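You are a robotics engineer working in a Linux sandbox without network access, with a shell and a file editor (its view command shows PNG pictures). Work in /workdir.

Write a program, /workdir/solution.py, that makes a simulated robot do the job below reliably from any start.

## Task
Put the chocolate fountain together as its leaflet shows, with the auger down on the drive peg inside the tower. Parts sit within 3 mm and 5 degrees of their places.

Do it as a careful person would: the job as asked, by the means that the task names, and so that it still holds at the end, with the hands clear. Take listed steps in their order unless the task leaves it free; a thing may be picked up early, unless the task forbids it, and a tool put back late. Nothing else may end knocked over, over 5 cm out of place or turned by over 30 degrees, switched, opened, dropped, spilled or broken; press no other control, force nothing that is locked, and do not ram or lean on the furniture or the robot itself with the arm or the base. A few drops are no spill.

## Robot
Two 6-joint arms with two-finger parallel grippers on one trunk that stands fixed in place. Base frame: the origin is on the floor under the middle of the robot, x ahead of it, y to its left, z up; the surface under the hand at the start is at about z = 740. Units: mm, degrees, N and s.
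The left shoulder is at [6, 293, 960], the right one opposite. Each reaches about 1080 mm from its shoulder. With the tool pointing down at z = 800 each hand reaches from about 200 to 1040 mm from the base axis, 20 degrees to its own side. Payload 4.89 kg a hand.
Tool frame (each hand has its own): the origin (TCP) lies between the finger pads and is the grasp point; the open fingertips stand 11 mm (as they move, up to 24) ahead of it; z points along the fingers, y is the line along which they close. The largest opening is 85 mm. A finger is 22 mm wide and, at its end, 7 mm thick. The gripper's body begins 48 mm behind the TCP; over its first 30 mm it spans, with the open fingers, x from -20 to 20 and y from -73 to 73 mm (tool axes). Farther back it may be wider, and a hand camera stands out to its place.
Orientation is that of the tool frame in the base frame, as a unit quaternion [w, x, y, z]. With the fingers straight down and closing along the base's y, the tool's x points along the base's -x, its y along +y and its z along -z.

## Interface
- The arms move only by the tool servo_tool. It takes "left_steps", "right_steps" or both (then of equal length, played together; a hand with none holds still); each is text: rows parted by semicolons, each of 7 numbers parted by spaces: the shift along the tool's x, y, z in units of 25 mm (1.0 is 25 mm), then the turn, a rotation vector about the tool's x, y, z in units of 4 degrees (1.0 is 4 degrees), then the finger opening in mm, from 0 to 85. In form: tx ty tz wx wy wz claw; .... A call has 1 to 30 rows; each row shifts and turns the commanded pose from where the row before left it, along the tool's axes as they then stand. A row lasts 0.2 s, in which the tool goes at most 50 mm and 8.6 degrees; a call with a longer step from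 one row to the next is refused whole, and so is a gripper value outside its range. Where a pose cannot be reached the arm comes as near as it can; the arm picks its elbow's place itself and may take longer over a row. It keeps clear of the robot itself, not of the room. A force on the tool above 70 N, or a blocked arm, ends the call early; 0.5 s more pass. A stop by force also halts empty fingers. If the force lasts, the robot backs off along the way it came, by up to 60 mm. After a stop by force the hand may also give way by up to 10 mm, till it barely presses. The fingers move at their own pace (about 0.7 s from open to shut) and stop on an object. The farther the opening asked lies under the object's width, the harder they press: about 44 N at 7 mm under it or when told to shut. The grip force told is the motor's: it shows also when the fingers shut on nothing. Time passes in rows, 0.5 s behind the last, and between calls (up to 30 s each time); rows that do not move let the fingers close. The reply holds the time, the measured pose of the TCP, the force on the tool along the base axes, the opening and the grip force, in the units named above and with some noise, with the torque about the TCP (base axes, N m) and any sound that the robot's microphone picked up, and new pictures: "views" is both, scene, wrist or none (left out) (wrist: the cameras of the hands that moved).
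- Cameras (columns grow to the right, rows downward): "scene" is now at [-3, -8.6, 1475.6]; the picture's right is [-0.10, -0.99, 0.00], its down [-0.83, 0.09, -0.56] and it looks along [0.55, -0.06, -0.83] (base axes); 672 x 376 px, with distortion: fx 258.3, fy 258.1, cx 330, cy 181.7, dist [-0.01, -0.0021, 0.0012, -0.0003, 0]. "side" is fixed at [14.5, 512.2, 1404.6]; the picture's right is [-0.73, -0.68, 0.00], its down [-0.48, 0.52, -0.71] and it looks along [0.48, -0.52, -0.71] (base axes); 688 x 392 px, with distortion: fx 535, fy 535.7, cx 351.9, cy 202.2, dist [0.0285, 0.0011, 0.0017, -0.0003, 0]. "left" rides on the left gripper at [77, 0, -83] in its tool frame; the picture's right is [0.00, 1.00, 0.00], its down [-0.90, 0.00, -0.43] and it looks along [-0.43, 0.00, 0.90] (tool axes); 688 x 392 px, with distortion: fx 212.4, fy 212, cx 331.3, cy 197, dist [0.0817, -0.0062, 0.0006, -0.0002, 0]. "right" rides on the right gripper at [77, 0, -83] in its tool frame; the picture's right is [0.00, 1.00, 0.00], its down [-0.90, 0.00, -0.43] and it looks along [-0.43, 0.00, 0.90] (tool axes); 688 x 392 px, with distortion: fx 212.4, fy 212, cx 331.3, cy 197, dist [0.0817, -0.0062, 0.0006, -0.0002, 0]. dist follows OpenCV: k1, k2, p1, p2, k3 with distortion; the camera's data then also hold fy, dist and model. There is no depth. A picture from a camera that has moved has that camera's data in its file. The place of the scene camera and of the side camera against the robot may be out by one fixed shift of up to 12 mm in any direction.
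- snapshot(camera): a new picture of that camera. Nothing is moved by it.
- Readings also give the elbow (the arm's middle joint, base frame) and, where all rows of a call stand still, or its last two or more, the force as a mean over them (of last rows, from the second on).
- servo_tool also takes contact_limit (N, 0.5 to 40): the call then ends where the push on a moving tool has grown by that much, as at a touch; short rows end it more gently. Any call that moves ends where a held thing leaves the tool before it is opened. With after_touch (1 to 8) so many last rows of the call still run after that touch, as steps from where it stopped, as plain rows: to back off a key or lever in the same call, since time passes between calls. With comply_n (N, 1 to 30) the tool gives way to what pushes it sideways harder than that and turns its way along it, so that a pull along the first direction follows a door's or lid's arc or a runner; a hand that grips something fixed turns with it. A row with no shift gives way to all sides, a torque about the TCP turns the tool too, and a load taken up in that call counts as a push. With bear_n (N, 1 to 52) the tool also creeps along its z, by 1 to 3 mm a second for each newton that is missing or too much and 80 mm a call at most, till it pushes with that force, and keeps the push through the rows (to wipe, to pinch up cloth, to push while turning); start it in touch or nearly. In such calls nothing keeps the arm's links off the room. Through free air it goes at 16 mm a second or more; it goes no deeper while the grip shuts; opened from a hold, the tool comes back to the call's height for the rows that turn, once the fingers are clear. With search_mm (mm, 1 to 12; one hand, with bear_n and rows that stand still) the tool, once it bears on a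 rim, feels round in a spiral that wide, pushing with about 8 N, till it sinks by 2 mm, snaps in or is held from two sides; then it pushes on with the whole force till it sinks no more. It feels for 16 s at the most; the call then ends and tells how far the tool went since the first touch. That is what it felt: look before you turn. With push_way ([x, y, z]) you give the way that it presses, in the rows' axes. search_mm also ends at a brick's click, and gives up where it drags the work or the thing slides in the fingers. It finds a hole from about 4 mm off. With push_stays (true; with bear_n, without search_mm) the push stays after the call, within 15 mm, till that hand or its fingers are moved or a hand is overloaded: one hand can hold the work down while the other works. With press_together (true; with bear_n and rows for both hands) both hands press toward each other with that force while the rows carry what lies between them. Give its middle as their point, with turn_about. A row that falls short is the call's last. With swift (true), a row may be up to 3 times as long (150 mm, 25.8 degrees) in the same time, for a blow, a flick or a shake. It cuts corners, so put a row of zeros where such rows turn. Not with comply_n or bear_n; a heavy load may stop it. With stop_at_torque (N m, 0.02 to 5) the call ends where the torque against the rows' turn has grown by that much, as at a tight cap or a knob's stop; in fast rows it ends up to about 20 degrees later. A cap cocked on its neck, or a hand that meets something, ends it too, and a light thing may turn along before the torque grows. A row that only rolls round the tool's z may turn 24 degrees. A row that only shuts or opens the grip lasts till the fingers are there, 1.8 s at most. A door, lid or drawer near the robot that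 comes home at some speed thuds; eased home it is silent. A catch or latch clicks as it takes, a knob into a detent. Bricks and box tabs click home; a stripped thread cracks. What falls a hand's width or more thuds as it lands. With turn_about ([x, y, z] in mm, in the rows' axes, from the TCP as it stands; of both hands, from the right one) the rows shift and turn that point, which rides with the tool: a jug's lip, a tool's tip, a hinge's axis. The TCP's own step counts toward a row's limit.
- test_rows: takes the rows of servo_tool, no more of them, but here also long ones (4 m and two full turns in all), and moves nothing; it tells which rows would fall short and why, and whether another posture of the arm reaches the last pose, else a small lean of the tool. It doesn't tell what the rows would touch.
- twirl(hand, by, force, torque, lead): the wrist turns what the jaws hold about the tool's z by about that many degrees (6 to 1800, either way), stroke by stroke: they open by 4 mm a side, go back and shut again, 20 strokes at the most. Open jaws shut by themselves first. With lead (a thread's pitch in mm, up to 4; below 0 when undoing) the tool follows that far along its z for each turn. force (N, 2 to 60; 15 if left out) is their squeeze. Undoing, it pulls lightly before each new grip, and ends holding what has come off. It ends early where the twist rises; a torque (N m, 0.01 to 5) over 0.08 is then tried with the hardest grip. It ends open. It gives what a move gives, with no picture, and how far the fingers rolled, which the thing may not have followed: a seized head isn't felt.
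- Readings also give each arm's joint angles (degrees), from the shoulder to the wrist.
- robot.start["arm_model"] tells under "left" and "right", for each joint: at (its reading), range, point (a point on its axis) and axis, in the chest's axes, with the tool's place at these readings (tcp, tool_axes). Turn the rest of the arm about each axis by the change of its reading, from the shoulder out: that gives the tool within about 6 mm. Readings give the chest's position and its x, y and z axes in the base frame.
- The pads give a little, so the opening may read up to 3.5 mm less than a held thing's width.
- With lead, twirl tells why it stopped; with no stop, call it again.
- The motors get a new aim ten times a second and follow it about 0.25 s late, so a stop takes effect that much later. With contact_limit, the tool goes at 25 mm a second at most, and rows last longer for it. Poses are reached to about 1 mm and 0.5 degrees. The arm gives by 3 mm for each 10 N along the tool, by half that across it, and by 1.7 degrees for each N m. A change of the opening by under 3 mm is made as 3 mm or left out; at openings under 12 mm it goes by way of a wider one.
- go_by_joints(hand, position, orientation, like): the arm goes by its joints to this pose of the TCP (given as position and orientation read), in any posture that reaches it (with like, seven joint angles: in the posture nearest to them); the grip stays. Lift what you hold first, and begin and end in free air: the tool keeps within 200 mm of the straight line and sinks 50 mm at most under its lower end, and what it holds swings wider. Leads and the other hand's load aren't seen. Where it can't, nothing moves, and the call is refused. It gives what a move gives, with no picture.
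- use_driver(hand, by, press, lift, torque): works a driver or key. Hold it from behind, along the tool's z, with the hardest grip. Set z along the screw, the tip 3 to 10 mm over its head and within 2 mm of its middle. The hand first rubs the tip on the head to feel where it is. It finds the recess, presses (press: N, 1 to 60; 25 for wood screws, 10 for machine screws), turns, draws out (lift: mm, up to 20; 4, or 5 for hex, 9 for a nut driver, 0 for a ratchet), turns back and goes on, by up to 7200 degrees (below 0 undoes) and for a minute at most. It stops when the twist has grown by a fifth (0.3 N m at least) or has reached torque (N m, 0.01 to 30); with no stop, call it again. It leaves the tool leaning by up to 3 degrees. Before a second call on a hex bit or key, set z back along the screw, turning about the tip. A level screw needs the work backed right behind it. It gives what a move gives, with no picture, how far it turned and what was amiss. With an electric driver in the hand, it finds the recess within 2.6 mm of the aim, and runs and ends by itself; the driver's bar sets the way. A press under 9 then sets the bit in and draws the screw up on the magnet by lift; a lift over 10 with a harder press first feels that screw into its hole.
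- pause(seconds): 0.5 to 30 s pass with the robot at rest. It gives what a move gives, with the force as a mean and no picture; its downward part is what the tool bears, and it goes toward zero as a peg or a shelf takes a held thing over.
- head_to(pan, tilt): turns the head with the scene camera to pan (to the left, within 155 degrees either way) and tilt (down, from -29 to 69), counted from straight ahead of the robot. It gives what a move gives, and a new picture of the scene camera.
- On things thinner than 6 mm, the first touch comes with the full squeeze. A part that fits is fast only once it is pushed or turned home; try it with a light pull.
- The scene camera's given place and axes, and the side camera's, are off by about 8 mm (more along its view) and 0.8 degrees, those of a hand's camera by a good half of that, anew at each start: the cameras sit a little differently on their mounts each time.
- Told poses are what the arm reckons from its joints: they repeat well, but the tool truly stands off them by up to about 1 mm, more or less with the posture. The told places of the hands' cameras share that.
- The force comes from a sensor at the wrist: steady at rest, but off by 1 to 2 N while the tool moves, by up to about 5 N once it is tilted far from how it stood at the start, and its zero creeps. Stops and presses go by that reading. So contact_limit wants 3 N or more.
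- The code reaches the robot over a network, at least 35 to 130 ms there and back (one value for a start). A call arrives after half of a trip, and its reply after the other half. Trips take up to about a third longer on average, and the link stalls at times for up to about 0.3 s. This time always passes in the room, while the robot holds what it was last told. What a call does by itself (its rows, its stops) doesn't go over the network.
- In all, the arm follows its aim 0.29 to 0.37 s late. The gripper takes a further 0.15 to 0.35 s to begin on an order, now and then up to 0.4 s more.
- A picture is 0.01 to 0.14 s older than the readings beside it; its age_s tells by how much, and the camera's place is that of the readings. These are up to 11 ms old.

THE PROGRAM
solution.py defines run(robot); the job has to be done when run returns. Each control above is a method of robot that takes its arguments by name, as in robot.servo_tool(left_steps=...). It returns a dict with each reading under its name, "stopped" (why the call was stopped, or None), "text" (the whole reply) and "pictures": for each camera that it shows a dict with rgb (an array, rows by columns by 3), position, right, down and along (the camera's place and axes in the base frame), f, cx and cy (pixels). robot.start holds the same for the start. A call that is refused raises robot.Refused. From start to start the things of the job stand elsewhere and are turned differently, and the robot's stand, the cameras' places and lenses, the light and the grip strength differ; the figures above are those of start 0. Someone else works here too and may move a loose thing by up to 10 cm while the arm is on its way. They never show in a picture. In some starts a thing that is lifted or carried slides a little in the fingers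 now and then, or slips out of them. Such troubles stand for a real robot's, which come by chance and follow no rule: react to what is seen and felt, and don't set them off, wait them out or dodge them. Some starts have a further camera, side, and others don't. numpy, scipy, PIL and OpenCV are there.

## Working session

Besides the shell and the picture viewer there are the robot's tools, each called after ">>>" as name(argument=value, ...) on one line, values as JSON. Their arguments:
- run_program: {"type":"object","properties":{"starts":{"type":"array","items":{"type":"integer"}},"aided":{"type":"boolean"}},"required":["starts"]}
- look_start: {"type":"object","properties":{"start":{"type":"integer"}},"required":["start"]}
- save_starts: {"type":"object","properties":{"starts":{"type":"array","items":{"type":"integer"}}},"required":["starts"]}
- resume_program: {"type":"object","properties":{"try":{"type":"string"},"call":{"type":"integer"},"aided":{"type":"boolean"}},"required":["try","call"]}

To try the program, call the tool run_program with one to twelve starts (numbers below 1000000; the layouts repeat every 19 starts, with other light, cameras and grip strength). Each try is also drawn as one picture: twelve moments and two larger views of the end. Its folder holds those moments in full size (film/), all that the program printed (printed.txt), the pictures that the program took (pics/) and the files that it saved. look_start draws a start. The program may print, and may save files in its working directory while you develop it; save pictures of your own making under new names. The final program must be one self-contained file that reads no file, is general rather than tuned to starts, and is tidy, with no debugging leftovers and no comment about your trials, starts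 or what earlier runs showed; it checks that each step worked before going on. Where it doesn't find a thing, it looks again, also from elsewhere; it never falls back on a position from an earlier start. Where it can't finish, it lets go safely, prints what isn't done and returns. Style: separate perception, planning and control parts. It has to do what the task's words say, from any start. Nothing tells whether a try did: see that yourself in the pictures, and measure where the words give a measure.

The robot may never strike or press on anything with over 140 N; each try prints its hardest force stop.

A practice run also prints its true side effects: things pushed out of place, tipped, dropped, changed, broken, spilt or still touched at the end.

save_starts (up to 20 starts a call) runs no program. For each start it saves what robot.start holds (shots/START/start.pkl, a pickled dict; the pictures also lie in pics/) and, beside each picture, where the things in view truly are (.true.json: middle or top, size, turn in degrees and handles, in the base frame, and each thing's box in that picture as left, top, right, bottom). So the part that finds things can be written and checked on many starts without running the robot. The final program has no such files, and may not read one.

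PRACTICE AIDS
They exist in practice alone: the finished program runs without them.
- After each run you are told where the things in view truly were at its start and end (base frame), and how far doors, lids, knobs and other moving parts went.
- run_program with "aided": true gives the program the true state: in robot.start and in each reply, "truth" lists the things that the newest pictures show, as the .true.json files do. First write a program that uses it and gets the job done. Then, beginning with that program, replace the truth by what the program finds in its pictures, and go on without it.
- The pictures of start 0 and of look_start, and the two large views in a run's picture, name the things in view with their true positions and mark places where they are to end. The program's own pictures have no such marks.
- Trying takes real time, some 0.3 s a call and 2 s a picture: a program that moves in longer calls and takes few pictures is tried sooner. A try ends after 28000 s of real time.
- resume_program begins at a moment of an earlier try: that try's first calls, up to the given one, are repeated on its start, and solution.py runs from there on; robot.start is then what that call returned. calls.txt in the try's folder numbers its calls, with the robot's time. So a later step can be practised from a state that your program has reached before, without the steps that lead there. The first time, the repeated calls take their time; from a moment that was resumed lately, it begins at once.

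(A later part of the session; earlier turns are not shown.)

```bash
cd /workdir; cat src/c_match.py src/d_plan.py
```

```text
# ---- a part in any pose, by the edges that it shows

EDGE_WAYS = 8       # edges are sorted by their direction in the picture
OUTLINE_POINTS = 64
# Steps that home in on a pose: the picture's blur (pixels), the shift and the turn tried.
HOMING = ((3, 3, 7), (3, 2, 5), (1.6, 1.5, 4), (1.6, 1, 2.5), (0.9, 0.7, 2), (0.9, 0.4, 1))


def depth_map(pixels, depths, shape):
    """The depth of the nearest surface at each pixel, where the surface is well inside its rim."""
    nearest = np.full(shape, 9999, np.float32)
    columns, rows = np.round(np.clip(pixels, -9, 9999)).astype(int).T
    inside = (columns >= 0) & (columns < shape[1]) & (rows >= 0) & (rows < shape[0]) & (depths > 20)
    np.minimum.at(nearest, (rows[inside], columns[inside]), depths[inside])
    return cv2.dilate(cv2.erode(nearest, np.ones((2, 2))), np.ones((4, 4)), anchor=(1, 1))


def visible_edges(part, camera, spacing):
    """Points on the edges that a part shows to a camera placed in its frame, with their tangents."""
    points, normals, creases, tangents = skin(part)
    rays, ahead = points - np.float32(camera), part.height / 2 * UP - camera
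    grazing = np.abs((unit(rays) * normals).sum(1)) < 0.07
    edges = np.vstack([creases, points[grazing]])
    tangents = np.vstack([tangents, unit(np.cross(normals[grazing], rays[grazing]))])
    axes = np.float32(frame_along(unit(ahead), UP))

    def picture(sights):
        sights = sights @ axes
        return 150 + sights[:, :2] / sights[:, 2:] * 0.9 * np.linalg.norm(ahead), sights[:, 2]

    pixels, depths = picture(edges - camera)
    columns, rows = np.round(np.clip(pixels, 0, 299)).astype(int).T
    shown = np.flatnonzero(depths < depth_map(*picture(rays), (300, 300))[rows, columns] + 1.5)
    shown = shown[thinned(pixels[shown], spacing)]
    return edges[shown], tangents[shown]


@lru_cache
def outlines(part):
    """Pairs of points along the part's visible edges, counted from its middle.

    They are indexed by the camera's angle from the part's axis and round it, in steps of 10 degrees.
    """
    chance, middle = np.random.default_rng(0), part.height / 2 * UP
    table = np.zeros((18, 36, OUTLINE_POINTS, 2, 3), np.float32)
    for polar, around in product(range(18), range(36)):
        if around and part is not AUGER:
            table[polar, around] = table[polar, 0] @ turn(UP, 10 * around).T
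            continue
        camera = middle + 250 * turn(UP, 10 * around + 5) @ turn([0, 1, 0], 10 * polar + 5) @ UP
        points, tangents = visible_edges(part, camera, 2)
        picked = np.resize(chance.permutation(len(points)), OUTLINE_POINTS)
        table[polar, around] = np.stack([points, points + tangents], 1)[picked] - middle
    return table.reshape(18, 36, -1, 3)


def edge_way(across, down):
    return np.rint(np.arctan2(down, across) * (EDGE_WAYS / np.pi)).astype(np.int32) % EDGE_WAYS


class EdgeView:
    """The thin edges in a view, by direction, less those of the things that are known."""

    def __init__(self, view, known):
        self.place, self.to_picture = view.place, np.float32(view.lens @ view.axes.T)
        self.edges, self.blurred = self._trace(view), {}
        points = np.vstack([at.carry(skin(part).points) for part, at in known.items()])
        self.depths = depth_map(view.project(points), (points - view.place) @ view.axes[:, 2],
                                self.edges.shape[1:])
        self.depths[view.layers["seen"] < 0.5] = self.depths[[0, -1]] = self.depths[:, [0, -1]] = 0
        explained = np.zeros(self.edges.shape, np.float32)
        for part, at in known.items():
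            points, tangents = visible_edges(part, (view.place - at.foot) @ at.axes, 0.7)
            pairs = at.carry(np.stack([points, points + tangents], 1)) - view.place
            cells, shown = self._cells(pairs @ self.to_picture.T)
            explained.flat[cells[shown]] = 1
        self.edges *= 1 - 0.8 * ndimage.maximum_filter(explained, (3, 5, 5), mode="wrap")

    @staticmethod
    def _trace(view):
        images = [cv2.GaussianBlur(image, (0, 0), 0.7)
                  for image in (1.25 * np.log(view.layers["gray"] + 0.25), view.layers["tint"])]
        slopes = np.array([[cv2.Sobel(image, -1, *order) / 8 for order in ((1, 0), (0, 1))]
                           for image in images])
        normals = np.float32(heading(90 + np.arange(EDGE_WAYS) * 180 / EDGE_WAYS)[:, :2])
        strengths = np.linalg.norm(np.einsum("wc,lcyx->lwyx", normals, slopes), axis=0)
        ridges = np.array([strength - np.maximum(*(
            cv2.warpAffine(strength, np.column_stack([np.eye(2), step * normal]), strength.shape[::-1])
            for step in (-1.5, 1.5))) for strength, normal in zip(strengths, normals)]).clip(0)
        ridges *= np.clip(1 - 2 * np.roll(strengths, EDGE_WAYS // 2, 0) / (strengths + 1e-6), 0, 1)
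        return ridges ** 2 / (ridges ** 2 + 0.01 ** 2)

    def _cells(self, pairs):
        """For pairs of picture points (u, v, 1) * depth: the cells of `edges`, and which show."""
        depths = np.maximum(pairs[..., 2], 1)
        u, v = pairs[..., 0] / depths, pairs[..., 1] / depths
        height, width = self.depths.shape
        pixels = (np.clip(v[..., 0] + 0.5, 0, height - 1).astype(np.int32) * width
                  + np.clip(u[..., 0] + 0.5, 0, width - 1).astype(np.int32))
        ways = edge_way(u[..., 1] - u[..., 0], v[..., 1] - v[..., 0])
        return ways * self.depths.size + pixels, depths[..., 0] < self.depths.take(pixels) + 0.5

    def match(self, part, middles, axes, blur, count):
        """For each pose: how well the part's edges are found, and the share of them in sight."""
        if blur not in self.blurred:
            self.blurred[blur] = max(1, blur / 1.5) * np.array(
                [cv2.GaussianBlur(image, (0, 0), blur) - cv2.GaussianBlur(image, (0, 0), 2.5 * blur + 2)
                 for image in self.edges])
        sights = np.float32(middles - self.place)
        x, y, z = -np.einsum("ni,nij->jn", sights, axes)
        polar = np.degrees(np.arctan2(np.hypot(x, y), z)).astype(int).clip(0, 179) // 10
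        around = np.floor(np.degrees(np.arctan2(y, x)) / 10).astype(int)
        points = (outlines(part)[polar, around, :2 * count] @ (self.to_picture @ axes).swapaxes(1, 2)
                  + (sights @ self.to_picture.T)[:, None])
        cells, shown = self._cells(points.reshape(len(middles), count, 2, 3))
        return (self.blurred[blur].take(cells) * shown).mean(1), shown.mean(1)


def pose_scores(views, part, middles, axes, blur, count=OUTLINE_POINTS):
    """The views' joint score for each pose of the part."""
    scores = []
    for first in range(0, len(middles), 4000):
        batch = slice(first, first + 4000)
        found, shown = np.sum([view.match(part, middles[batch], axes[batch], blur, count)
                               for view in views], 0)
        scores.append(found / (shown + 0.3 * len(views)))
    return np.concatenate(scores)


def home_in(views, part, middles, axes, chance, tries):
    """Move each pose toward the best of many small changes, in ever finer steps."""
    ease = np.array([1, 1, 16 * (part is AUGER)]) * 40 / np.hypot(part.radius, part.height / 2)
    for blur, shift, angle in HOMING:
        shifts, spins = chance.normal(size=(2, len(middles), tries, 3))
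        shifts, spins = shift * shifts, np.radians(angle) * ease * spins
        shifts += spins[..., 2:] * axes[:, None, :, 2] * FLIGHT_PITCH / (2 * np.pi)  # as a screw goes
        turned = np.repeat(axes, tries, 0) @ Rotation.from_rotvec(spins.reshape(-1, 3)).as_matrix()
        scores = pose_scores(views, part, (middles[:, None] + shifts).reshape(-1, 3),
                             np.float32(turned), blur).reshape(len(middles), tries, 1)
        weights = np.exp((scores - scores.max(1, keepdims=True))
                         / (0.35 * scores.std(1, keepdims=True) + 1e-6))
        weights /= weights.sum(1, keepdims=True)
        middles = middles + (weights * shifts).sum(1)
        axes = np.float32(axes @ Rotation.from_rotvec((weights * spins).sum(1)).as_matrix())
    return pose_scores(views, part, middles, axes, HOMING[-1][0]), middles, axes


def all_ways(count=300):
    """Axes whose z points up, down and evenly in all other directions."""
    heights = 1 - 2 * (np.arange(count) + 0.5) / count
    spiral = np.sqrt(1 - heights ** 2)[:, None] * heading(137.508 * np.arange(count))
    return np.float32(frame_along(np.vstack([UP, -UP, spiral + np.outer(heights, UP)]), UP))


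def rests_on_table(part, places):
    """Poses (middles, axes) in which the part touches the table at these places."""
    ways = all_ways()
    heights = -((hull(part) - part.height / 2 * UP) @ ways[:, 2].T).min(0)
    return (places[:, None] + np.outer(heights, UP)).reshape(-1, 3), np.tile(ways, (len(places), 1, 1))


def fountain_distances(fitted):
    """The distances to the fountain, below 0 inside it, for each height and radius."""
    solid = np.zeros((500, 300), np.uint8)
    cv2.fillPoly(solid, [np.round(BASE.profile).astype(np.int32)], 1)
    for part in fitted:
        for x, y, z in hull(part, 1):
            solid[round(part.seat + z), :round(np.hypot(x, y)) + 1] = 1
    return np.float32(ndimage.distance_transform_edt(1 - solid) - ndimage.distance_transform_edt(solid))


def rests_on_fountain(part, base, fitted, step=6):
    """Poses (middles, axes) in which the part is borne by the fountain, or by it and the table."""
    ways, distances = all_ways(), fountain_distances(fitted)
    points = np.float32(hull(part) - part.height / 2 * UP) @ ways.swapaxes(1, 2)
    reaches = points @ np.float32(heading(np.arange(0, 360, 45.0))).T
    rests = [(0, part.seat + part.height / 2 + excess, 0) for excess in range(0, 41, 4)]
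    for radius in range(0, int(BASE.radius + max(part.radius, part.height / 2)), step):
        radii = np.rint(np.hypot(points[..., 0] + radius, points[..., 1])).astype(int)
        for height in range(12, int(top_of(fitted) + part.height), 4):
            heights = points[..., 2] + height
            gaps = np.minimum(distances[np.rint(heights).astype(int).clip(0), radii], heights)
            near = np.flatnonzero(np.abs(gaps.min(1) + 0.5) < 3)
            support = np.where(gaps[near, :, None] < 6.5, reaches[near], -99).max(1).min(1)
            rests += [(radius, height, way) for way in near[support > -3]]
    rests = np.array(rests)
    radii, heights, indices = np.repeat(rests, (2 * np.pi * (rests[:, 0] + 15) / step).astype(int), 0).T
    around = np.degrees(np.cumsum(step / (radii + 15)))
    return (base + radii[:, None] * heading(around) + np.outer(heights, UP),
            np.float32(turn(UP, around)) @ ways[indices.astype(int)])


def find_anyhow(views, part, middles, axes, blur):
    """The best matches for the part, starting from these poses, as (score, placement)."""
    chance = np.random.default_rng(len(middles))
    if part is AUGER:
        axes = axes @ np.float32(turn(UP, chance.uniform(0, 360, len(axes))))
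    for count, kept in ((16, 60000), (OUTLINE_POINTS, 5000)):
        best = np.argsort(-pose_scores(views, part, middles, axes, blur, count))[:kept]
        middles, axes = middles[best], axes[best]
    best = np.sort(thinned(np.column_stack([middles, 20 * axes[:, :, 2]]), 12))[:100]
    scores, middles, axes = home_in(views, part, middles[best], axes[best], chance, 40)
    best = np.repeat(np.argsort(-scores)[:15], 3)
    ends = turn([0, 1, 0], np.resize([0, 0, 180], len(best)))  # either end may be the foot
    scores, middles, axes = home_in(views, part, middles[best], np.float32(axes[best] @ ends),
                                    chance, 100)
    return [(float(scores[at]), Placement(middles[at] - part.height / 2 * axes[at, :, 2], axes[at]))
            for at in np.argsort(-scores)]

# ======================================================================================
# Planning
# ======================================================================================
# A pose is (x, y, z, yaw, lean_x, lean_y): the TCP's place; the fingers, pointing down, are turned
# by yaw about the vertical and then leaned by the rotation vector (lean_x, lean_y, 0).

ROOMY = 22.0  # the clearance kept wherever there is a choice
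ARM_MARGIN = 60.0  # kept between the two arms, over and above that
SIDE_PLAY = 15.0  # how much wider than a fallen part the fingers open
STEEPEST = 78.0  # how far the hand may lean
CRUISE = TOWER.height + ROOMY  # long ways lead over the tallest part, wherever it may stand now

# A way to take a fallen part: the pose, the width between the pads and how much it is disliked.
Grip = namedtuple("Grip", "pose width cost")


def pose_at(place, yaw=0.0):
    return np.array([*place, yaw, 0.0, 0.0])


def axes_of(poses):
    rows = np.radians(np.atleast_2d(poses))
    lean = Rotation.from_rotvec(np.column_stack([rows[:, 4:], np.zeros(len(rows))]))
    axes = (lean * Rotation.from_rotvec(rows[:, 3:4] * UP)).as_matrix() @ FINGERS_DOWN
    return axes if np.ndim(poses) == 2 else axes[0]


def pose_of(place, axes):
    hinge = np.cross(-UP, axes[:, 2])
    angle = np.degrees(np.arctan2(np.linalg.norm(hinge), -axes[2, 2]))
    spin = turn(unit(hinge), -angle) @ axes @ FINGERS_DOWN
    return np.array([*place, np.degrees(np.arctan2(spin[1, 0], spin[0, 0])),
                     *(angle * unit(hinge)[:2])])


def lean_of(pose):
    return float(np.linalg.norm(pose[4:]))


def moved(pose, shift):
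    return pose + np.append(shift, np.zeros(3))


def at_height(pose, z):
    return moved(pose, (z - pose[2]) * UP)


def backed(pose, distance):
    """The pose drawn back along the fingers."""
    return moved(pose, -distance * axes_of(pose)[:, 2])


def between(start, goal, step=25.0, angle=7.0):
    change = goal - start
    count = max(np.linalg.norm(change[:3]) / step, np.linalg.norm(change[3:]) / angle)
    return np.linspace(start, goal, int(count) + 2)


def way_in(pose):
    """Poses along the fingers that lead in to this one."""
    return between(backed(pose, 60), pose, 20)


def looking_at(target, distance, yaw, pitch, above=0.0):
    """The pose whose camera sees the target from this far, `pitch` degrees off the vertical.

    The target shows `above` degrees above the middle of the picture, away from the fingers.
    """
    axes = turn(UP, yaw) @ turn([0, 1, 0], CAMERA_PITCH - above - pitch) @ FINGERS_DOWN
    sight = turn([0, 1, 0], above) @ CAMERA_AXES[:, 2]
    return pose_of(target - axes @ (CAMERA_PLACE + distance * sight), axes)


def camera_over(place, z, yaw):
    """The upright pose, at height z, whose camera is straight over the place."""
    return pose_at(np.append(place[:2], z) + CAMERA_PLACE[0] * heading(float(yaw)), yaw)


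def round_holds(part):
    """Fingers that span a round stretch of the part: (fingertips, along, closing, width, cost).

    These holds, like the two kinds below, lie on the side toward the part's own x.
    """
    for hold in part.holds:
        for (rank, angle), shallow in product(enumerate(np.radians(hold.angles)), (0, 3, 6)):
            sin, cos = np.sin(angle), np.cos(angle)
            back = np.array([sin, 0, cos])
            fingertips = np.array([-10 * sin, 0, hold.limit + HALF_FINGER * sin * np.sign(cos)])
            yield fingertips + shallow * back, -back, np.array([0, 1, 0]), hold.width, rank + 2 * shallow


def rim_holds(part):
    """Fingers that pinch the wall of a tier at its rim."""
    inward, along_rim = turn([0, 1, 0], -RIM_SLANT) @ UP, np.array([0, 1, 0])
    for angle in np.radians((0, 30, -30, 45, -45, 55, -55)):
        reach = HALF_FINGER * np.sin(angle)
        yield ([part.radius - 1.5, 0, 0] + (13 - abs(reach)) * inward + reach * along_rim,
               np.cos(angle) * inward + np.sin(angle) * along_rim, np.cross(along_rim, inward),
               RIM_WIDTH, 10)


def flight_holds(around):
    """Fingers that pinch two turns of the auger's flight; they need little room beside it."""
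    outward = np.array([1, 0, 0])
    groove = FLIGHT_START + FLIGHT_PITCH * (1.5 + (around / 360 + 0.2) % 1 - 0.2)
    yield (np.array([SHAFT_RADIUS + 2.5, 0, groove]), -outward, turn(outward, FLIGHT_SLOPE) @ UP,
           FLIGHT_PITCH + 1.5, 10)


def grips_on(part, placement):
    """All grips on a part, placed as given, that do not lean the hand too far."""
    first = np.degrees(np.arctan2(placement.axes[2, 1], placement.axes[2, 0]))
    for around in first + np.arange(0, 360, 15):
        axes = placement.axes @ turn(UP, around)
        holds = [*round_holds(part), *(flight_holds(around) if part is AUGER else ()),
                 *(rim_holds(part) if part in (LARGE_TIER, SMALL_TIER) else ())]
        for (fingertips, along, closing, width, cost), flip in product(holds, (1, -1)):
            lean = angle_between(axes @ along, -UP)
            if lean < STEEPEST:
                tool = np.column_stack([flip * np.cross(closing, along), flip * closing, along])
                place = placement.foot + axes @ (fingertips - finger_reach(width) * along)
                yield Grip(pose_of(place, axes @ tool), width, cost + lean / 10)


def in_hand(pose, placement):
    """A placement as seen from the tool's frame."""
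    axes = axes_of(pose)
    return Placement((placement.foot - pose[:3]) @ axes, axes.T @ placement.axes)


def landings(part, placement, grip, tilt):
    """Placements, over the origin and at this tilt, that leave the gripping hand most upright.

    They differ by turns about the vertical; those that turn the part least come first. There are
    none if the hand would have to lean too far or come too close to the table.
    """
    source = frame_along(placement.axes[:, 2], -axes_of(grip.pose)[:, 2])
    axes = turn([0, 1, 0], -tilt) @ source.T @ placement.axes
    foot = np.append(-part.height / 2 * axes[:2, 2], -(hull(part, 3) @ axes[2]).min())
    pose = holding(in_hand(grip.pose, placement), Placement(foot, axes))
    _, _, z, radius = carried(pose[None], hand_spheres(grip.width + SIDE_PLAY))[0].T
    if lean_of(pose) > STEEPEST or (z - radius + 5 * (radius < 5)).min() < 8:
        return []
    return sorted((Placement(spin @ foot, spin @ axes) for spin in turn(UP, np.arange(0, 360, 30))),
                  key=lambda landing: -(landing.axes * placement.axes).sum())


def swing(start, goal, pivot):
    """Poses from one pose to another that take a point of the tool's frame along a straight line."""
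    first, last = (pose[:3] + axes_of(pose) @ pivot for pose in (start, goal))
    spin = Rotation.from_matrix(axes_of(goal) @ axes_of(start).T).as_rotvec()
    count = max(np.linalg.norm(last - first) / 15, np.degrees(np.linalg.norm(spin)) / 4)
    poses = []
    for share in np.linspace(0, 1, int(count) + 2):
        axes = Rotation.from_rotvec(share * spin).as_matrix() @ axes_of(start)
        poses.append(pose_of(first + share * (last - first) - axes @ pivot, axes))
    return np.array(poses)


def holding(held, placement):
    """The pose that puts a part, held as given, in this placement."""
    axes = placement.axes @ held.axes.T
    return pose_of(placement.foot - axes @ held.foot, axes)


def hand_spheres(opening):
    """Spheres (x, y, z, radius) in the tool's frame that make up the hand and its camera."""
    half, tip = opening / 2, finger_reach(opening)
    spheres = [(82, 0, -95, 22), (55, 0, -115, 12), (-45, 0, -115, 22), (0, 0, -115, 40),
               (0, 0, -155, 42), (0, 0, -200, 44)]
    for side in (-1, 1):
        spheres += [(x, side * (half + 3.5), tip - back, 3.5) for x in (-7.5, 7.5)
                    for back in (3.5, 14)]
        spheres += [(0, side * (half + 5), tip - 30, 11), (0, side * (half + 15), tip - 52, 17),
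                    (0, side * (36 + 0.4 * half), tip - 78, 20), (0, side * 48, -92, 20),
                    (0, side * 18, -74, 25)]
    return np.array(spheres, float)


def carried(poses, spheres):
    """Where spheres of the tool's frame are at each of the poses."""
    centres = poses[:, None, :3] + spheres[:, :3] @ axes_of(poses).swapaxes(1, 2)
    return np.concatenate([centres, np.broadcast_to(spheres[:, 3:], centres.shape[:2] + (1,))], 2)


class Arm:
    """The geometry of one arm, solved for the elbow-up posture in which it starts."""

    def __init__(self, model, chest):
        points, axes = np.array(model["point"]) + chest, np.array(model["axis"])
        wrist = points[5] + axes[5] * ((points[6] - points[5]) @ axes[5])
        self.root = points[0]
        self.offset = (wrist - self.root) @ axes[1]
        self.upper = np.linalg.norm(np.cross(points[3] - points[1], axes[1]))
        self.fore = np.linalg.norm(np.cross(points[4] - points[3], axes[1]))
        self.link = np.linalg.norm(wrist - points[5])
        self.tool = np.linalg.norm(np.array(model["tcp"]) + chest - wrist)

    def bearing(self, place):
        """The yaw that leaves the last joint in the middle of its range over this place."""
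        x, y = place[0] - self.root[0], place[1] - self.root[1]
        return np.degrees(np.arctan2(y, x) - np.arcsin(np.clip(self.offset / np.hypot(x, y), -1, 1)))

    def solve(self, poses):
        """For each pose: the degrees left to the nearest joint limit, and the links as spheres."""
        axes = axes_of(poses)
        wrist = poses[:, :3] - self.tool * axes[:, :, 2]
        ahead = heading(self.bearing(wrist.T))
        across = np.cross(UP, ahead)
        link = unit(np.cross(axes[:, :, 2], across))
        knuckle = wrist - self.link * link
        hand_joint = knuckle - self.offset * across
        out, up = ((hand_joint - self.root) * ahead).sum(1), hand_joint[:, 2] - self.root[2]
        bend = np.arccos(np.clip((out ** 2 + up ** 2 - self.upper ** 2 - self.fore ** 2)
                                 / (2 * self.upper * self.fore), -1, 1))
        rise = np.arctan2(up, out) + np.arctan2(self.fore * np.sin(bend),
                                                self.upper + self.fore * np.cos(bend))
        elbow = self.root + self.upper * (np.cos(rise)[:, None] * ahead + np.sin(rise)[:, None] * UP)
        roll = np.arccos(np.clip(-(link * axes[:, :, 0]).sum(1), -1, 1))
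        sideways = np.arcsin(np.abs((axes[:, :, 2] * across).sum(1)))
        slack = np.min([np.degrees(bend) - 20, 158 - np.degrees(bend), 165 - np.degrees(roll),
                        62 - np.degrees(sideways), out - 120], 0)
        inward = self.offset * across
        links = [(wrist, 48), (knuckle, 48), (knuckle - 35 * link, 42), (hand_joint, 45),
                 (hand_joint - 0.2 * inward, 42), (hand_joint + 0.5 * inward, 45), (elbow, 70)]
        links += [(elbow + share * (hand_joint - elbow), 48) for share in (0.2, 0.4, 0.6, 0.8)]
        links += [(self.root + inward + share * (elbow - self.root), 65)
                  for share in (0.25, 0.5, 0.75, 1)]
        return slack, np.stack([np.column_stack([at, np.full(len(at), radius)])
                                for at, radius in links], 1)

    def body(self, poses, hand):
        """The joint slack, and all spheres of the arm and its hand."""
        slack, links = self.solve(poses)
        return slack, np.concatenate([links, carried(poses, hand)], 1)


class Room:
    """What an arm has to keep clear of: table, wall, clutter, known things and the other arm."""

    def __init__(self, table, front, wall, clutter, known, other_arm):
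        self.table, self.front, self.wall, self.other_arm = table, front, wall, other_arm
        self.base = known[BASE].foot
        surfaces = np.vstack([placement.carry(hull(part, 4)) for part, placement in known.items()])
        self.clouds = [(clutter, 7.0), (cKDTree(surfaces), 1.0)]  # points, and a margin round them

    def clearance(self, spheres):
        """For each row of spheres: their least gap to the things in the room, counted up to 40 mm."""
        reach = np.linalg.norm(spheres[:, :, None, :3] - self.other_arm[:, :3], axis=3)
        gaps = [(reach - self.other_arm[:, 3]).min(2) - ARM_MARGIN]
        gaps += [cloud.query(spheres[..., :3], distance_upper_bound=spheres[..., 3].max() + 50)[0]
                 - margin for cloud, margin in self.clouds]
        return (np.min(gaps, 0) - spheres[..., 3]).min(1, initial=40)

    def free_spots(self, around):
        """Places on the bare table near here, the roomiest and nearest first."""
        grid = Grid(around, 320, 20)
        places = grid.places(self.table)
        room = np.min([level_gaps(places, np.vstack([cloud.data for cloud, _ in self.clouds])),
                       places[:, 0] - self.front - 30, places[:, 1] - self.wall - 100], 0)
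        room = room.reshape(grid.x.shape) * (grid.distance(self.base) > BASE.radius)
        merits = 100 + np.minimum(room, 115) - 0.15 * grid.distance(around)
        return [np.append(place, self.table)
                for merit, place in grid.peaks(merits * (room > 50), 12, 45) if merit > 0]


class Planner:
    """Judges poses and finds ways for one arm, with a given opening and load, in a given room."""

    def __init__(self, arm, room, opening=WIDEST, load=np.zeros((0, 3))):
        self.arm, self.room = arm, room
        self.hand = hand_spheres(opening)
        self.load = np.column_stack([load, np.ones(len(load))])

    def gaps(self, poses, loaded=False):
        """The clearance at each pose; minus infinity where the arm does not reach it."""
        poses = np.atleast_2d(poses)
        slack, body = self.arm.body(poses, self.hand)
        _, y, z, radius = body.transpose(2, 0, 1)
        over_table = z - radius - self.room.table
        usable = (slack > 0) & ((y - radius).min(1) > self.room.wall) & (over_table.min(1) > 2.5)
        fingertips = radius < 5  # they may come close to the table
        gaps = np.where(usable, (over_table + 12 * fingertips).min(1), -np.inf)
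        for spheres in [body] + [carried(poses, self.load)] * (loaded and len(self.load) > 0):
            if usable.any():
                gaps[usable] = np.minimum(gaps[usable], self.room.clearance(spheres[usable]))
        return gaps

    def merit(self, poses):
        """The least clearance of these poses, and a merit that also prefers an easy posture."""
        poses = np.atleast_2d(poses)
        gap = self.gaps(poses).min()
        twist = np.abs(poses[:, 3] - self.arm.bearing(poses.T)).max()
        slack = self.arm.solve(poses)[0].min()
        across = max(-poses[0, 1] * np.sign(self.arm.root[1]), 0)
        return gap, min(gap, ROOMY + 8) + 0.2 * min(slack, 25) - 0.04 * twist - 0.03 * across

    def way_out(self, pose):
        """Where to draw the load first, so that it comes free of what it lies against."""
        outward = unit((pose[:3] - self.room.base) * [1, 1, 0])
        directions = [UP, unit(UP + outward / 2), unit(UP + outward), -axes_of(pose)[:, 2]]
        goals = [moved(pose, 35 * direction) for direction in directions]
        return max(goals, key=lambda goal: self.gaps(np.linspace(pose, goal, 8), loaded=True)
                   .clip(max=ROOMY / 2).sum().round())

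    def leads_clear(self, poses):
        """Whether this way, with the load, gets into the clear and nowhere tighter than it began."""
        if self.arm.solve(poses)[0].min() <= 0 or \
                carried(poses, self.load)[..., 2].min() < self.room.table + 5:
            return False
        gaps = self.gaps(poses, loaded=True)
        return gaps[-1] >= ROOMY / 2 and gaps.min() >= min(gaps[0] - 2, ROOMY / 2)

    def carry_way(self, start, end, pivot):
        """Poses that lift the load, swing it round a point and bring it to just over the end."""
        for lift in (0, 40, 90, 150):
            top, over = moved(start, lift * UP), moved(end, (lift + 30) * UP)
            way = np.vstack([between(start, top, 15)[:-1], swing(top, over, pivot),
                             between(over, moved(end, 12 * UP), 15)[1:]])
            way[:, 3] = np.unwrap(way[:, 3], period=360)
            if self.leads_clear(way):
                return way
        return None

    def corner_over(self, pose, z):
        """The pose at height z, or as little lower as the arm needs to reach it."""
        poses = np.array([at_height(pose, z - drop) for drop in range(0, 81, 10)])
        return poses[np.argmax(self.arm.solve(poses)[0] > 2)]

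    def route(self, start, goal):
        """The corners of a clear way: straight if there is room, else up, across and down."""
        spheres = np.vstack([self.hand, self.load])
        hang = max((spheres[:, 3] - spheres[:, :3] @ axes_of(end)[2]).max() for end in (start, goal))
        lowest = self.room.table + (CRUISE + hang if apart(start, goal) > 100 else 0)
        if (min(start[2], goal[2]) >= lowest
                and self.gaps(between(start, goal), loaded=True).min() >= ROOMY):
            return [goal]
        best, best_gap = None, 2.0
        heights = {max(z, lowest) for z in (start[2], goal[2],
                                            *(self.room.table + np.arange(120, 441, 20)))}
        for z in sorted(heights, key=lambda z: (round(abs(z - start[2]) + abs(z - goal[2])), z)):
            first, second = self.corner_over(start, z), self.corner_over(goal, z)
            gap = self.gaps(between(first, second), loaded=True).min()
            for end, corner in ((start, first), (goal, second)):
                if gap > best_gap:
                    shaft = self.gaps(between(end, corner))
                    if shaft[1:].min() < min(shaft[0] - 2, ROOMY / 2) or np.isinf(shaft[-1]):
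                        gap = -np.inf
            if gap > best_gap:
                best, best_gap = [first, second, goal], gap
            if gap >= ROOMY:
                break
        return best
```

```bash
cd /workdir; cat src/e_ctrl.py src/f_job.py
```

```text
# ======================================================================================
# Control
# ======================================================================================

FREE_SPEED, CARRY_SPEED = 200.0, 110.0


class Setback(Exception):
    """A step did not work out; the job looks around again and goes on from what it sees."""


class Hand:
    """Moves one arm, works its fingers and takes its camera's pictures."""

    def __init__(self, robot, side, readings):
        self.robot, self.side, self.readings = robot, side, readings
        self.arm = Arm(robot.start["arm_model"][side], np.array(robot.start["chest position"]))
        self.order = self.opening  # the opening that the fingers are told to have
        self.holding = 0.0         # the width of what they hold
        self.mount = np.zeros(6)   # correction of the camera's place on the hand
        self.offset = np.zeros(3)  # how far this arm's readings lie off the common frame

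    def read(self, name):
        return np.array(self.readings[f"{self.side}_{name}"], float)

    @property
    def opening(self):
        return float(np.clip(self.read("grip_width"), 0, WIDEST))

    @property
    def pose(self):
        axes = Rotation.from_quat(np.roll(self.read("orientation"), -1)).as_matrix()
        return pose_of(self.read("position") - self.offset, axes)

    def body(self):
        return self.arm.body(self.pose[None], hand_spheres(self.opening))[1][0]

    def shoot(self):
        """A picture taken at rest, and the opening of the fingers that show in it."""
        self.stand_still(2)
        return self.robot.snapshot(camera=self.side)["pictures"][self.side], self.opening

    def view(self, shot=None):
        return View(*(shot or self.shoot()), self.mount, self.offset)

    def play(self, poses, **options):
        """Go through the poses, one a row. Tells whether an expected stop ended it early."""
        axes = axes_of(poses)
        back = axes[:-1].transpose(0, 2, 1)
        shifts = (back @ np.diff(poses[:, :3], axis=0)[:, :, None])[:, :, 0] / 25
        turns = np.degrees(Rotation.from_matrix(back @ axes[1:]).as_rotvec()) / 4
        rows = [" ".join(f"{value:.4f}" for value in (*shift, *spin, self.order))
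                for shift, spin in zip(shifts, turns)]
        for first in range(0, len(rows), 30):
            steps = {f"{self.side}_steps": "; ".join(rows[first:first + 30])}
            try:
                reply = self.robot.servo_tool(**steps, **options)
            except self.robot.Refused as refusal:
                raise Setback(str(refusal)) from refusal
            self.readings.update(reply)
            reason = reply["stopped"] or ""
            if self.holding and (self.opening < self.holding / 3 or "left the tool" in reason):
                self.holding = 0.0
                raise Setback("the part slipped out of the fingers")
            if reason and not options:
                raise Setback(reason)
            if reason:
                return True
        return False

    def follow(self, corners, speed=FREE_SPEED):
        """Go through the corners in free air, easing into and out of each."""
        poses = [self.pose]
        for corner in corners:
            start, change = poses[-1], corner - poses[-1]
            rows = max(np.linalg.norm(change[:3]) / (0.2 * speed),
                       np.linalg.norm(change[3:]) / min(7.5, speed / 20))
            if rows > 0.01:
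                count = int(np.ceil(rows)) + 2
                pace = np.minimum(np.minimum(np.arange(1, count + 1), np.arange(count, 0, -1)), 3)
                pace = pace if pace.sum() >= 3 * rows else np.ones(count)
                poses += list(start + np.outer(np.cumsum(pace) / pace.sum(), change))
        if len(poses) > 1:
            self.play(np.array(poses))
        if np.linalg.norm(self.pose[:3] - corners[-1][:3]) > 8:
            raise Setback(f"the {self.side} arm fell short")

    def settle(self, goal):
        """Take out what is left of the error after a move, as far as the arm can."""
        for _ in range(2):
            error = np.abs(self.pose - goal)
            if error[:3].max() < 0.9 and error[3:].max() < 0.5:
                break
            self.play(np.array([self.pose, goal, goal, goal]))

    def feel(self, goal, force=5.0, step=5.0):
        """Go straight toward the goal until something is touched; tells whether it was."""
        start = self.pose
        start[3] += 360 * round((goal[3] - start[3]) / 360)
        return self.play(between(start, goal, step), contact_limit=force)

    def twist(self, degrees):
        """Turn about the vertical under a light push; tells whether the turn met a stop."""
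        goal = self.pose + [0, 0, 0, degrees, 0, 0]
        return self.play(between(self.pose, goal, angle=2.4), bear_n=5, stop_at_torque=0.1)

    def grip(self, opening):
        self.order, self.holding = float(min(opening, WIDEST)), 0.0
        self.stand_still(3)

    def clasp(self, width):
        """Shut the fingers; tells whether they hold something of this width, else opens them."""
        before = self.order
        self.grip(0)
        if abs(self.opening - width) < 4.5:
            self.holding = self.opening
        else:
            self.grip(before)
        return self.holding > 0

    def stand_still(self, rows, **options):
        return self.play(np.array([self.pose] * (rows + 1)), **options)


# ======================================================================================
# The job
# ======================================================================================

SETBACKS_A_PART = 7
YAWS = np.arange(-165.0, 166.0, 15.0)
LOOK_HEIGHT, CLEAR_HEIGHT, SURVEY_HEIGHT, PARK_HEIGHT = 191.0, 260.0, 320.0, 340.0
SURVEY_PLACES = ((-110, 230), (40, 280), (190, 230), (170, 0), (0, 0))
CALIBRATION_LOOKS = ((290, 0, 25), (225, 70, 25), (225, 0, 0), (225, -70, 25), (235, 0, 42),
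                     (215, 0, 25))
SURE_MATCH, FAIR_MATCH = 0.09, 0.065

# What a hand carries: the part, its placement in the tool's frame and the pose it was taken in.
Load = namedtuple("Load", "hand part placement taken")
# How a fallen part is moved: the grip, the poses that carry it, the pose that sets it down and the
# placement that it then takes.
Shift = namedtuple("Shift", "hand grip way end goal")


class Job:
    """Keeps what is known of the table and takes the steps of the leaflet one by one."""

    def __init__(self, robot):
        self.robot = robot
        readings = dict(robot.start)
        self.hands = [Hand(robot, side, readings) for side in ("left", "right")]
        self.calibrated = []    # the hands whose cameras have been calibrated
        self.base = None        # the base's foot
        self.front = self.wall = None
        self.clutter = None     # points that fill whatever is not known as a part of the fountain
        self.fixtures = None    # those points as they were when a part was last taken
        self.loose = {}         # the placements of the parts that are still to be fitted
        self.tried = []         # the poses in which fallen parts have been gripped
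        self.fitted = []
        self.load = None

    @property
    def table(self):
        return self.base[2]

    @property
    def to_do(self):
        return LEAFLET_ORDER[len(self.fitted):]

    # ---- the room and ways through it

    def known(self, without=None):
        """The placements of the fountain and of the loose parts."""
        fountain = {part: Placement(self.base + part.seat * UP) for part in [BASE] + self.fitted}
        return fountain | {part: at for part, at in self.loose.items() if part is not without}

    def room(self, hand, without=None):
        other = next(each for each in self.hands if each is not hand)
        _, y, _, radius = hand.body().T
        return Room(self.table, self.front, min(self.wall, (y - radius).min() - 5), self.clutter,
                    self.known(without), other.body())

    def planner(self, hand, opening=None, without=None):
        if self.load and self.load.hand is hand:
            return Planner(hand.arm, self.room(hand, self.load.part), hand.opening,
                           self.load.placement.carry(hull(self.load.part)))
        return Planner(hand.arm, self.room(hand, without), opening or hand.order)

    def hand_near(self, place):
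        return min(self.hands, key=lambda hand: apart(hand.arm.root, place))

    def go(self, hand, goal):
        corners = self.planner(hand).route(hand.pose, goal)
        if corners is None:
            raise Setback(f"there is no clear way for the {hand.side} arm")
        hand.follow(corners, CARRY_SPEED if self.load else FREE_SPEED)

    def go_to_first(self, hand, poses, gap=ROOMY):
        """Go to the first of the poses that has room and a way to it; tells whether one had."""
        planner = self.planner(hand)
        for pose in poses:
            corners = planner.gaps(pose)[0] >= gap and planner.route(hand.pose, pose)
            if corners:
                hand.follow(corners)
                return True
        return False

    def rise(self, hand):
        """Draw the hand back along its fingers, then take it up to above the whole fountain."""
        if hand.pose[2] < self.table + CLEAR_HEIGHT - 10:
            if lean_of(hand.pose) > 5:
                hand.follow([backed(hand.pose, 60)], CARRY_SPEED / 2)
            hand.follow([at_height(hand.pose, self.table + CLEAR_HEIGHT)], CARRY_SPEED)

    def park(self, hand):
        """Take the empty hand up and aside, out of the other's way."""
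        self.rise(hand)
        side = np.sign(hand.arm.root[1])
        hand.order = WIDEST
        self.go_to_first(hand, [pose_at([x, self.base[1] + side * out, self.table + PARK_HEIGHT])
                                for out in range(530, 190, -30) for x in (520, 620)], gap=35)

    # ---- looking around

    def find_base(self):
        """Find the base roughly, in the first pictures or else by turning the head."""
        pictures = self.robot.start["pictures"]
        views = [hand.view((pictures[hand.side], hand.opening) if hand.side in pictures else None)
                 for hand in self.hands]
        views += [View(pictures["scene"])] if "scene" in pictures else []
        grid = Grid((600, 0), 600, 3)
        score, foot = find_standing(views, BASE, grid, NOMINAL_TABLE, slack=9)
        for pan in (0, -30, 30):
            if score < 0.3:
                views.append(View(self.robot.head_to(pan=pan, tilt=50)["pictures"]["scene"]))
                score, foot = find_standing(views, BASE, grid, NOMINAL_TABLE, slack=12)
        self.base = foot
        self.front, self.wall = table_edges(views, foot, self.table)
        self.clutter = cKDTree(Grid(foot, 700, 14).places(self.table + 138))  # until it is mapped

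    def sweep(self, hand, shift):
        """Pictures of this arm's half of the table, from over everything on it."""
        side, shots = np.sign(hand.arm.root[1]), []
        for ahead, out in SURVEY_PLACES:
            place = self.base + [ahead + shift, side * (out + shift), SURVEY_HEIGHT]
            inward = unit((np.array([520, side * 120, 0]) - place) * [1, 1, 0])
            if self.go_to_first(hand, [pose_at(place + step * inward) for step in range(0, 200, 20)]):
                shots.append(hand.shoot())
        if not shots:
            raise Setback(f"the {hand.side} arm cannot look over the table")
        return shots

    def calibrate(self, hand):
        """Learn how this hand's camera sits, and the base's exact place, from views of the base."""
        shots = []
        for distance, yaw, pitch in CALIBRATION_LOOKS:
            if self.go_to_first(hand, [looking_at(self.base + 75 * UP, distance, yaw + extra, pitch)
                                       for extra in (0, 35, -35, 90, -90)]):
                shots.append(hand.shoot())
        if len(shots) < 4:
            raise Setback(f"the {hand.side} arm cannot look at the base")
        views = [hand.view(shot) for shot in shots]
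        _, guess = find_standing(views, BASE, Grid(self.base, 250, 2), self.table, slack=3)
        foot, share, mount = calibrate_mount(views, guess)
        if share < 0.85:
            self.base = guess
            raise Setback("the base was not made out")
        hand.mount = mount
        if self.calibrated and apart(foot, self.base) < 4:
            hand.offset = foot - self.base
        else:
            self.base = foot
        self.calibrated.append(hand)
        return shots

    def track_base(self, views, tolerance):
        """Find the base anew by its bowl's rim; tells whether it has been moved."""
        foot, share = measure_standing(views, BOWL, self.base, (5, 5, 0.1))
        if share < 0.45:
            _, guess = find_standing(views, BOWL, Grid(self.base, 240, 2), self.table)
            foot, share = measure_standing(views, BOWL, guess, (5, 5, 0.1))
            if share < 0.45:
                raise Setback("the base was not made out")
        shifted = apart(foot, self.base) > tolerance
        if shifted:
            self.base[:2] = foot[:2]
        return shifted

    def survey(self, setbacks):
        """Look the table over with both hands and take stock of what is on it."""
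        views = []
        for hand in self.hands:
            shots = self.sweep(hand, shift=(0, -40, 40)[setbacks % 3])
            if not self.calibrated:
                _, self.base = find_standing([hand.view(shot) for shot in shots], BASE,
                                             Grid((600, 0), 600, 3), self.table, slack=4)
            if hand not in self.calibrated:
                shots += self.calibrate(hand)
            self.park(hand)
            views += [hand.view(shot) for shot in shots]
        self.track_base(views[-1:], tolerance=4)
        self.front, self.wall = table_edges(views, self.base, self.table)
        things = map_clutter(views, self.base, self.table, self.front, self.wall)
        self.loose = find_parts(views, self.to_do, self.base, self.front, self.wall)
        part = self.to_do[0]
        if setbacks:  # it may have fallen, and upside down it looks much the same
            self.loose.pop(part, None)
        self.set_clutter(things)
        if part not in self.loose:
            self.loose[part] = self.search(part, views)
            self.set_clutter(things)

    def set_clutter(self, things):
        surfaces = np.vstack([at.carry(hull(part)) for part, at in self.known().items()])
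        self.clutter = cKDTree(things[level_gaps(things, surfaces) > 22])

    def look_down(self, hand, place, yaw):
        """A view from straight over the place, with the hand turned about as given."""
        yaws = sorted(YAWS, key=lambda each: abs(each - yaw))
        if not self.go_to_first(hand, [camera_over(place, place[2] + LOOK_HEIGHT + rise, each)
                                       for rise in (0, 50, 100) for each in yaws]):
            raise Setback("there is no room to look closely")
< truncated lines 324-335 >
...n views

    def look_for(self, part, place):
        """The best match for the part, in any pose, near this place: its score and placement."""
        on_fountain = apart(place, self.base) < 20
        views = [EdgeView(view, self.known(without=part))
                 for view in self.look_round(place, 250 if on_fountain else 170)]
        if len(views) < 2:
            return 0.0, None
        middles, axes = rests_on_fountain(part, self.base, self.fitted)
        if not on_fountain:
            near = np.linalg.norm(middles - place, axis=1) < 55
            more = rests_on_table(part, Grid(place, 42, 5).places(self.table))
            middles, axes = np.vstack([middles[near], more[0]]), np.vstack([axes[near], more[1]])
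        return find_anyhow(views, part, middles, axes, blur=3)[0]

    def search(self, part, views):
        """Find the part however it lies: on the fountain, or where something is new on the table."""
        places = Grid(self.base, 560, 7).places(self.table)
        places = places[level_gaps(places, self.clutter.data) < 9]
        if self.fixtures is not None:
            places = places[level_gaps(places, self.fixtures) > 15]
        leads = [(SURE_MATCH, self.base + 80 * UP)]
        if len(places):
            views = [EdgeView(view, self.known()) for view in views[-10:] + views[:-10][:5]]
            for score, placement in find_anyhow(views, part, *rests_on_table(part, places), blur=2):
                if all(apart(placement.middle(part), place) > 45 for _, place in leads):
                    leads.append((score, placement.middle(part)))
        best, best_score = None, FAIR_MATCH
        for _, place in sorted(leads[:4], key=lambda lead: -lead[0]):
            score, placement = self.look_for(part, place)
            if score > best_score:
                best, best_score = placement, score
            if score > SURE_MATCH:
                break
        if best is None:
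            self.fixtures = None
            raise Setback(f"the {part.name} was not found")
        return best

    # ---- taking a standing part

    @staticmethod
    def choose(options, least=3.0):
        """Of (planner, poses, result) options, the result of the one with the most merit, if any."""
        best, best_merit = None, -np.inf
        for planner, poses, result in options:
            gap, merit = planner.merit(poses)
            if gap >= least and merit > best_merit:
                best, best_merit = result, merit
        return best

    def plan_take(self, part):
        """The hand and the yaw to take the part from above, if it stands on the table with room."""
        placement, high, options = self.loose[part], self.base + PARK_HEIGHT * UP, []
        if placement.tilt > 12 or placement.foot[2] > self.table + 15:
            return None
        foot = np.append(placement.middle(part)[:2], self.table)
        self.loose[part] = Placement(foot)
        for hand in self.hands:
            if hand.arm.solve(pose_at(high, hand.arm.bearing(high))[None])[0][0] > 0:
                planner = self.planner(hand, part.take_opening, without=part)
                options += [(planner, between(pose_at(foot + part.grip_height * UP, yaw),
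                                              pose_at(foot + LOOK_HEIGHT * UP, yaw), 20), (hand, yaw))
                            for yaw in YAWS]
        return self.choose(options)

    def take(self, part, hand, yaw):
        """Grip a standing part from above."""
        foot = self.loose[part].foot
        hand.order = part.take_opening
        view = self.look_down(hand, foot, yaw)
        if part is not AUGER:
            _, foot = find_standing([view], part, Grid(foot, part.radius + 25, 1.5), foot[2])
        foot = self.recognise(view, part, foot, first_look=True)
        self.go(hand, pose_at(foot + LOOK_HEIGHT * UP, yaw))
        self.approach(hand, pose_at(foot + (part.height + 55) * UP, yaw), part)
        foot = self.recognise(hand.view(), part, foot)
        self.approach(hand, pose_at(foot + part.grip_height * UP, yaw), part)
        self.clasp(hand, part, part.grip_width)
        foot, axes = self.load.placement
        self.load = self.load._replace(placement=Placement(foot * [1, 0, 1], axes))  # it is centred
        self.draw_out(self.planner(hand).way_out(hand.pose))

    def recognise(self, view, part, guess, first_look=False):
        """The exact foot of a part that stands near the guess."""
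        foot, share = measure_standing([view], part, guess)
        if share < 0.65 or (apart(foot, guess) > 4 and not first_look):
            raise Setback(f"the {part.name} is not where it was seen")
        if not first_look or foot[2] < guess[2] + 5:
            foot[2] = guess[2]
        self.loose[part] = Placement(foot)
        return foot

    @staticmethod
    def approach(hand, goal, part):
        if hand.feel(goal):
            raise Setback(f"the fingers met something beside the {part.name}")
        hand.settle(goal)

    def clasp(self, hand, part, width):
        if not hand.clasp(width):
            raise Setback(f"the {part.name} is not well in the fingers")
        self.load = Load(hand, part, in_hand(hand.pose, self.loose[part]), hand.pose)
        self.fixtures = self.clutter.data

    def draw_out(self, goal):
        if self.load.hand.feel(goal, force=14):
            raise Setback(f"the {self.load.part.name} is caught on something")

    def let_go(self, play=22):
        hand, self.load = self.load.hand, None
        hand.grip(hand.opening + play)

    # ---- standing a fallen part up

    def grip_options(self, part, placement, tilts):
        """The grips that have room and can set the part down at one of the tilts, the best first.

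        Each comes as (hand, grip, landings).
        """
        rooms, found = [self.room(hand, without=part) for hand in self.hands], []
        for grip in grips_on(part, placement):
            ends = next(filter(None, (landings(part, placement, grip, tilt) for tilt in tilts)), None)
            if ends is None:
                continue
            repeats = sum(np.linalg.norm(grip.pose - pose) < 30 for pose in self.tried)
            lean = lean_of(holding(in_hand(grip.pose, placement), ends[0]))
            cost = grip.cost + (ends[0].tilt + lean) / 10 + 15 * repeats
            for hand, room in zip(self.hands, rooms):
                gap, merit = Planner(hand.arm, room, grip.width + SIDE_PLAY).merit(way_in(grip.pose))
                if gap >= 1.5:
                    found.append((merit - cost, (hand, grip, ends)))
        return [option for _, option in sorted(found, key=lambda item: -item[0])]

    def plan_shifts(self, part, tilts):
        """Ways to move the part to a roomy spot and set it down there at one of the tilts."""
        placement = self.loose[part]
        for hand, grip, ends in self.grip_options(part, placement, tilts)[:30]:
            room, held = self.room(hand, without=part), in_hand(grip.pose, placement)
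            planner = Planner(hand.arm, room, grip.width + SIDE_PLAY, held.carry(hull(part)))
            if self.planner(hand, grip.width + SIDE_PLAY).route(hand.pose, way_in(grip.pose)[0]) is None:
                continue
            out = planner.way_out(grip.pose)
            goals = (Placement(spot + foot, axes)
                     for spot, (foot, axes) in product(room.free_spots(placement.middle(part)), ends))
            roomy = (goal for goal in goals if planner.gaps(way_in(holding(held, goal))).min() >= 8)
            for goal in islice(roomy, 12):
                way = planner.carry_way(out, holding(held, goal), held.middle(part))
                if way is not None:
                    yield Shift(hand, grip, way, holding(held, goal), goal)

    def shift(self, part, plan):
        hand, grip = plan.hand, plan.grip
        self.tried.append(grip.pose)
        hand.order = grip.width + SIDE_PLAY
        self.go(hand, way_in(grip.pose)[0])
        self.approach(hand, grip.pose, part)
        self.clasp(hand, part, grip.width)
        self.draw_out(plan.way[0])
        hand.play(np.vstack([hand.pose, plan.way[1:]]))
        if not hand.feel(moved(plan.end, -15 * UP), force=3, step=3):
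            raise Setback(f"the {part.name} did not come down on the table")
        self.let_go(SIDE_PLAY)
        self.loose[part] = plan.goal
        self.park(hand)

    def stand_up(self, part):
        """Put the part on its foot in a roomy spot, first laying it down there if need be."""
        for _ in range(3):
            plan = next(self.plan_shifts(part, part.righting), None)
            if plan:
                self.shift(part, plan)
                self.loose[part] = Placement(np.append(plan.goal.foot[:2], self.table))
                return
            plan = next((plan for plan in islice(self.plan_shifts(part, [part.lying]), 12)
                         if self.grip_options(part, plan.goal, part.righting)), None)
            if not plan:
                break
            self.shift(part, plan)
            score, placement = self.look_for(part, plan.goal.middle(part))
            if score < FAIR_MATCH:
                raise Setback(f"the {part.name} is not where it was laid")
            self.loose[part] = placement
        raise Setback(f"there is no room to stand the {part.name} up")

    # ---- fitting it

    def bring_over(self):
        """Carry the part to just over the fountain. Returns the pose in which it is seated."""
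        hand, part, (held, _), _ = self.load

        def held_at(height, yaw):
            return pose_at(self.base + height * UP - axes_of(pose_at(self.base, yaw)) @ held, yaw)

        hover = top_of(self.fitted) + 32
        planner = self.planner(hand)
        swings = (0, 35, 70) if part is AUGER else (0,)
        yaw = self.choose([(planner, [held_at(height, yaw + extra) for extra in swings
                                      for height in (part.seat + 15, hover)], yaw)
                           for yaw in YAWS], least=0.0)
        if yaw is None:
            raise Setback("there is no room to reach the fountain")
        for _ in range(4):
            self.go(hand, held_at(hover, yaw))
            view = hand.view()
            view.hide(part, self.base + hover * UP)
            if not self.track_base([view], tolerance=2):
                hand.settle(held_at(hover, yaw))
                return held_at(part.seat, yaw)
        raise Setback("the base does not stay in one place")

    def lower(self, seat):
        """Lower the held part onto its seat, feeling its way where it catches."""
        hand, part = self.load.hand, self.load.part
        floor = self.table + TOWER.seat + TOWER.height - 44 if TOWER in self.fitted else -np.inf
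        bottom = max(seat[2] - 3, floor)
        caught = max(bottom, seat[2]) + 8  # from lower than this the part is left to slide home
        hand.feel(at_height(seat, bottom))
        for degrees in (66, -66, 66):
            if hand.pose[2] > caught and part is AUGER and hand.twist(degrees):
                break
            if hand.pose[2] > caught:
                hand.stand_still(3, bear_n=8, search_mm=4)
                hand.feel(at_height(hand.pose, bottom))
        if hand.pose[2] > seat[2] + 30:
            raise Setback(f"the {part.name} does not go on")

    def feel_seated(self, hand, part):
        """Whether the part's top is at its height on the fountain, by touch from over it."""
        on_top = pose_at(self.base + (part.seat + part.height + finger_reach(part.top_opening)) * UP,
                         hand.pose[3])
        hand.follow([at_height(hand.pose, max(hand.pose[2], on_top[2] + 35))], CARRY_SPEED)
        hand.grip(part.top_opening)
        hand.settle(at_height(on_top, hand.pose[2]))
        if not hand.feel(moved(on_top, 16 * UP), force=4):
            hand.feel(moved(on_top, -7 * UP), force=4, step=2)
        excess = hand.pose[2] - on_top[2]
        hand.follow([moved(on_top, (excess + 15) * UP)], CARRY_SPEED)
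        self.park(hand)
        return abs(excess) < 2.5

    def check_seated(self, part):
        """Go over the fountain and feel whether the part is on its seat."""
        hand, over = self.hand_near(self.base), self.base + (part.seat + part.height + 75) * UP
        if not self.go_to_first(hand, [pose_at(over, yaw) for yaw in sorted(YAWS, key=abs)]):
            raise Setback("there is no room to reach the fountain")
        return self.feel_seated(hand, part)

    def fit(self, part, setbacks):
        if part not in self.loose:
            raise Setback(f"the {part.name} was not seen standing")
        seat = self.base + part.seat * UP
        if not (np.linalg.norm(self.loose[part].foot - seat) < 8 and self.check_seated(part)):
            if not self.plan_take(part):
                self.stand_up(part)
            if setbacks and self.fitted and not self.check_seated(self.fitted[-1]):
                raise Setback(f"the {self.fitted.pop().name} is no longer on its seat")
            way = self.plan_take(part)
            if not way:
                raise Setback(f"there is no room to take the {part.name}")
            self.take(part, *way)
            self.lower(self.bring_over())
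            self.let_go()
            self.loose[part] = Placement(self.base + part.seat * UP)
            if not self.feel_seated(way[0], part):
                raise Setback(f"the {part.name} is not on its seat")
        del self.loose[part]
        self.fitted.append(part)

    # ---- the whole

    def put_down(self):
        """Put the held part back where it was taken, or failing that down where it is."""
        hand = self.load.hand
        with suppress(Setback):
            self.go(hand, moved(self.load.taken, 30 * UP))
        if hand.holding:
            hand.feel(at_height(hand.pose, self.table + 20), force=4)
            self.let_go(SIDE_PLAY)

    def withdraw(self):
        """Put down what is still held, and take both hands up and aside."""
        if self.load and self.load.hand.holding:
            with suppress(Setback):
                self.put_down()
        self.load = None
        for hand in sorted(self.hands, key=lambda hand: hand.pose[2]):
            with suppress(Setback):
                self.park(hand)

    def run(self):
        self.find_base()
        setbacks = Counter()
        while self.to_do and setbacks[self.to_do[0]] < SETBACKS_A_PART:
            self.withdraw()
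            try:
                self.survey(setbacks[self.to_do[0]])
                for part in self.to_do:
                    self.fit(part, setbacks[part])
            except Setback as setback:
                print(f"Setback: {setback}.")
                setbacks.update(self.to_do[:1])
        self.withdraw()
        if self.to_do:
            print("Not done, still to be fitted:", ", ".join(part.name for part in self.to_do))
        else:
            print("The fountain is put together.")


def run(robot):
    Job(robot).run()
```

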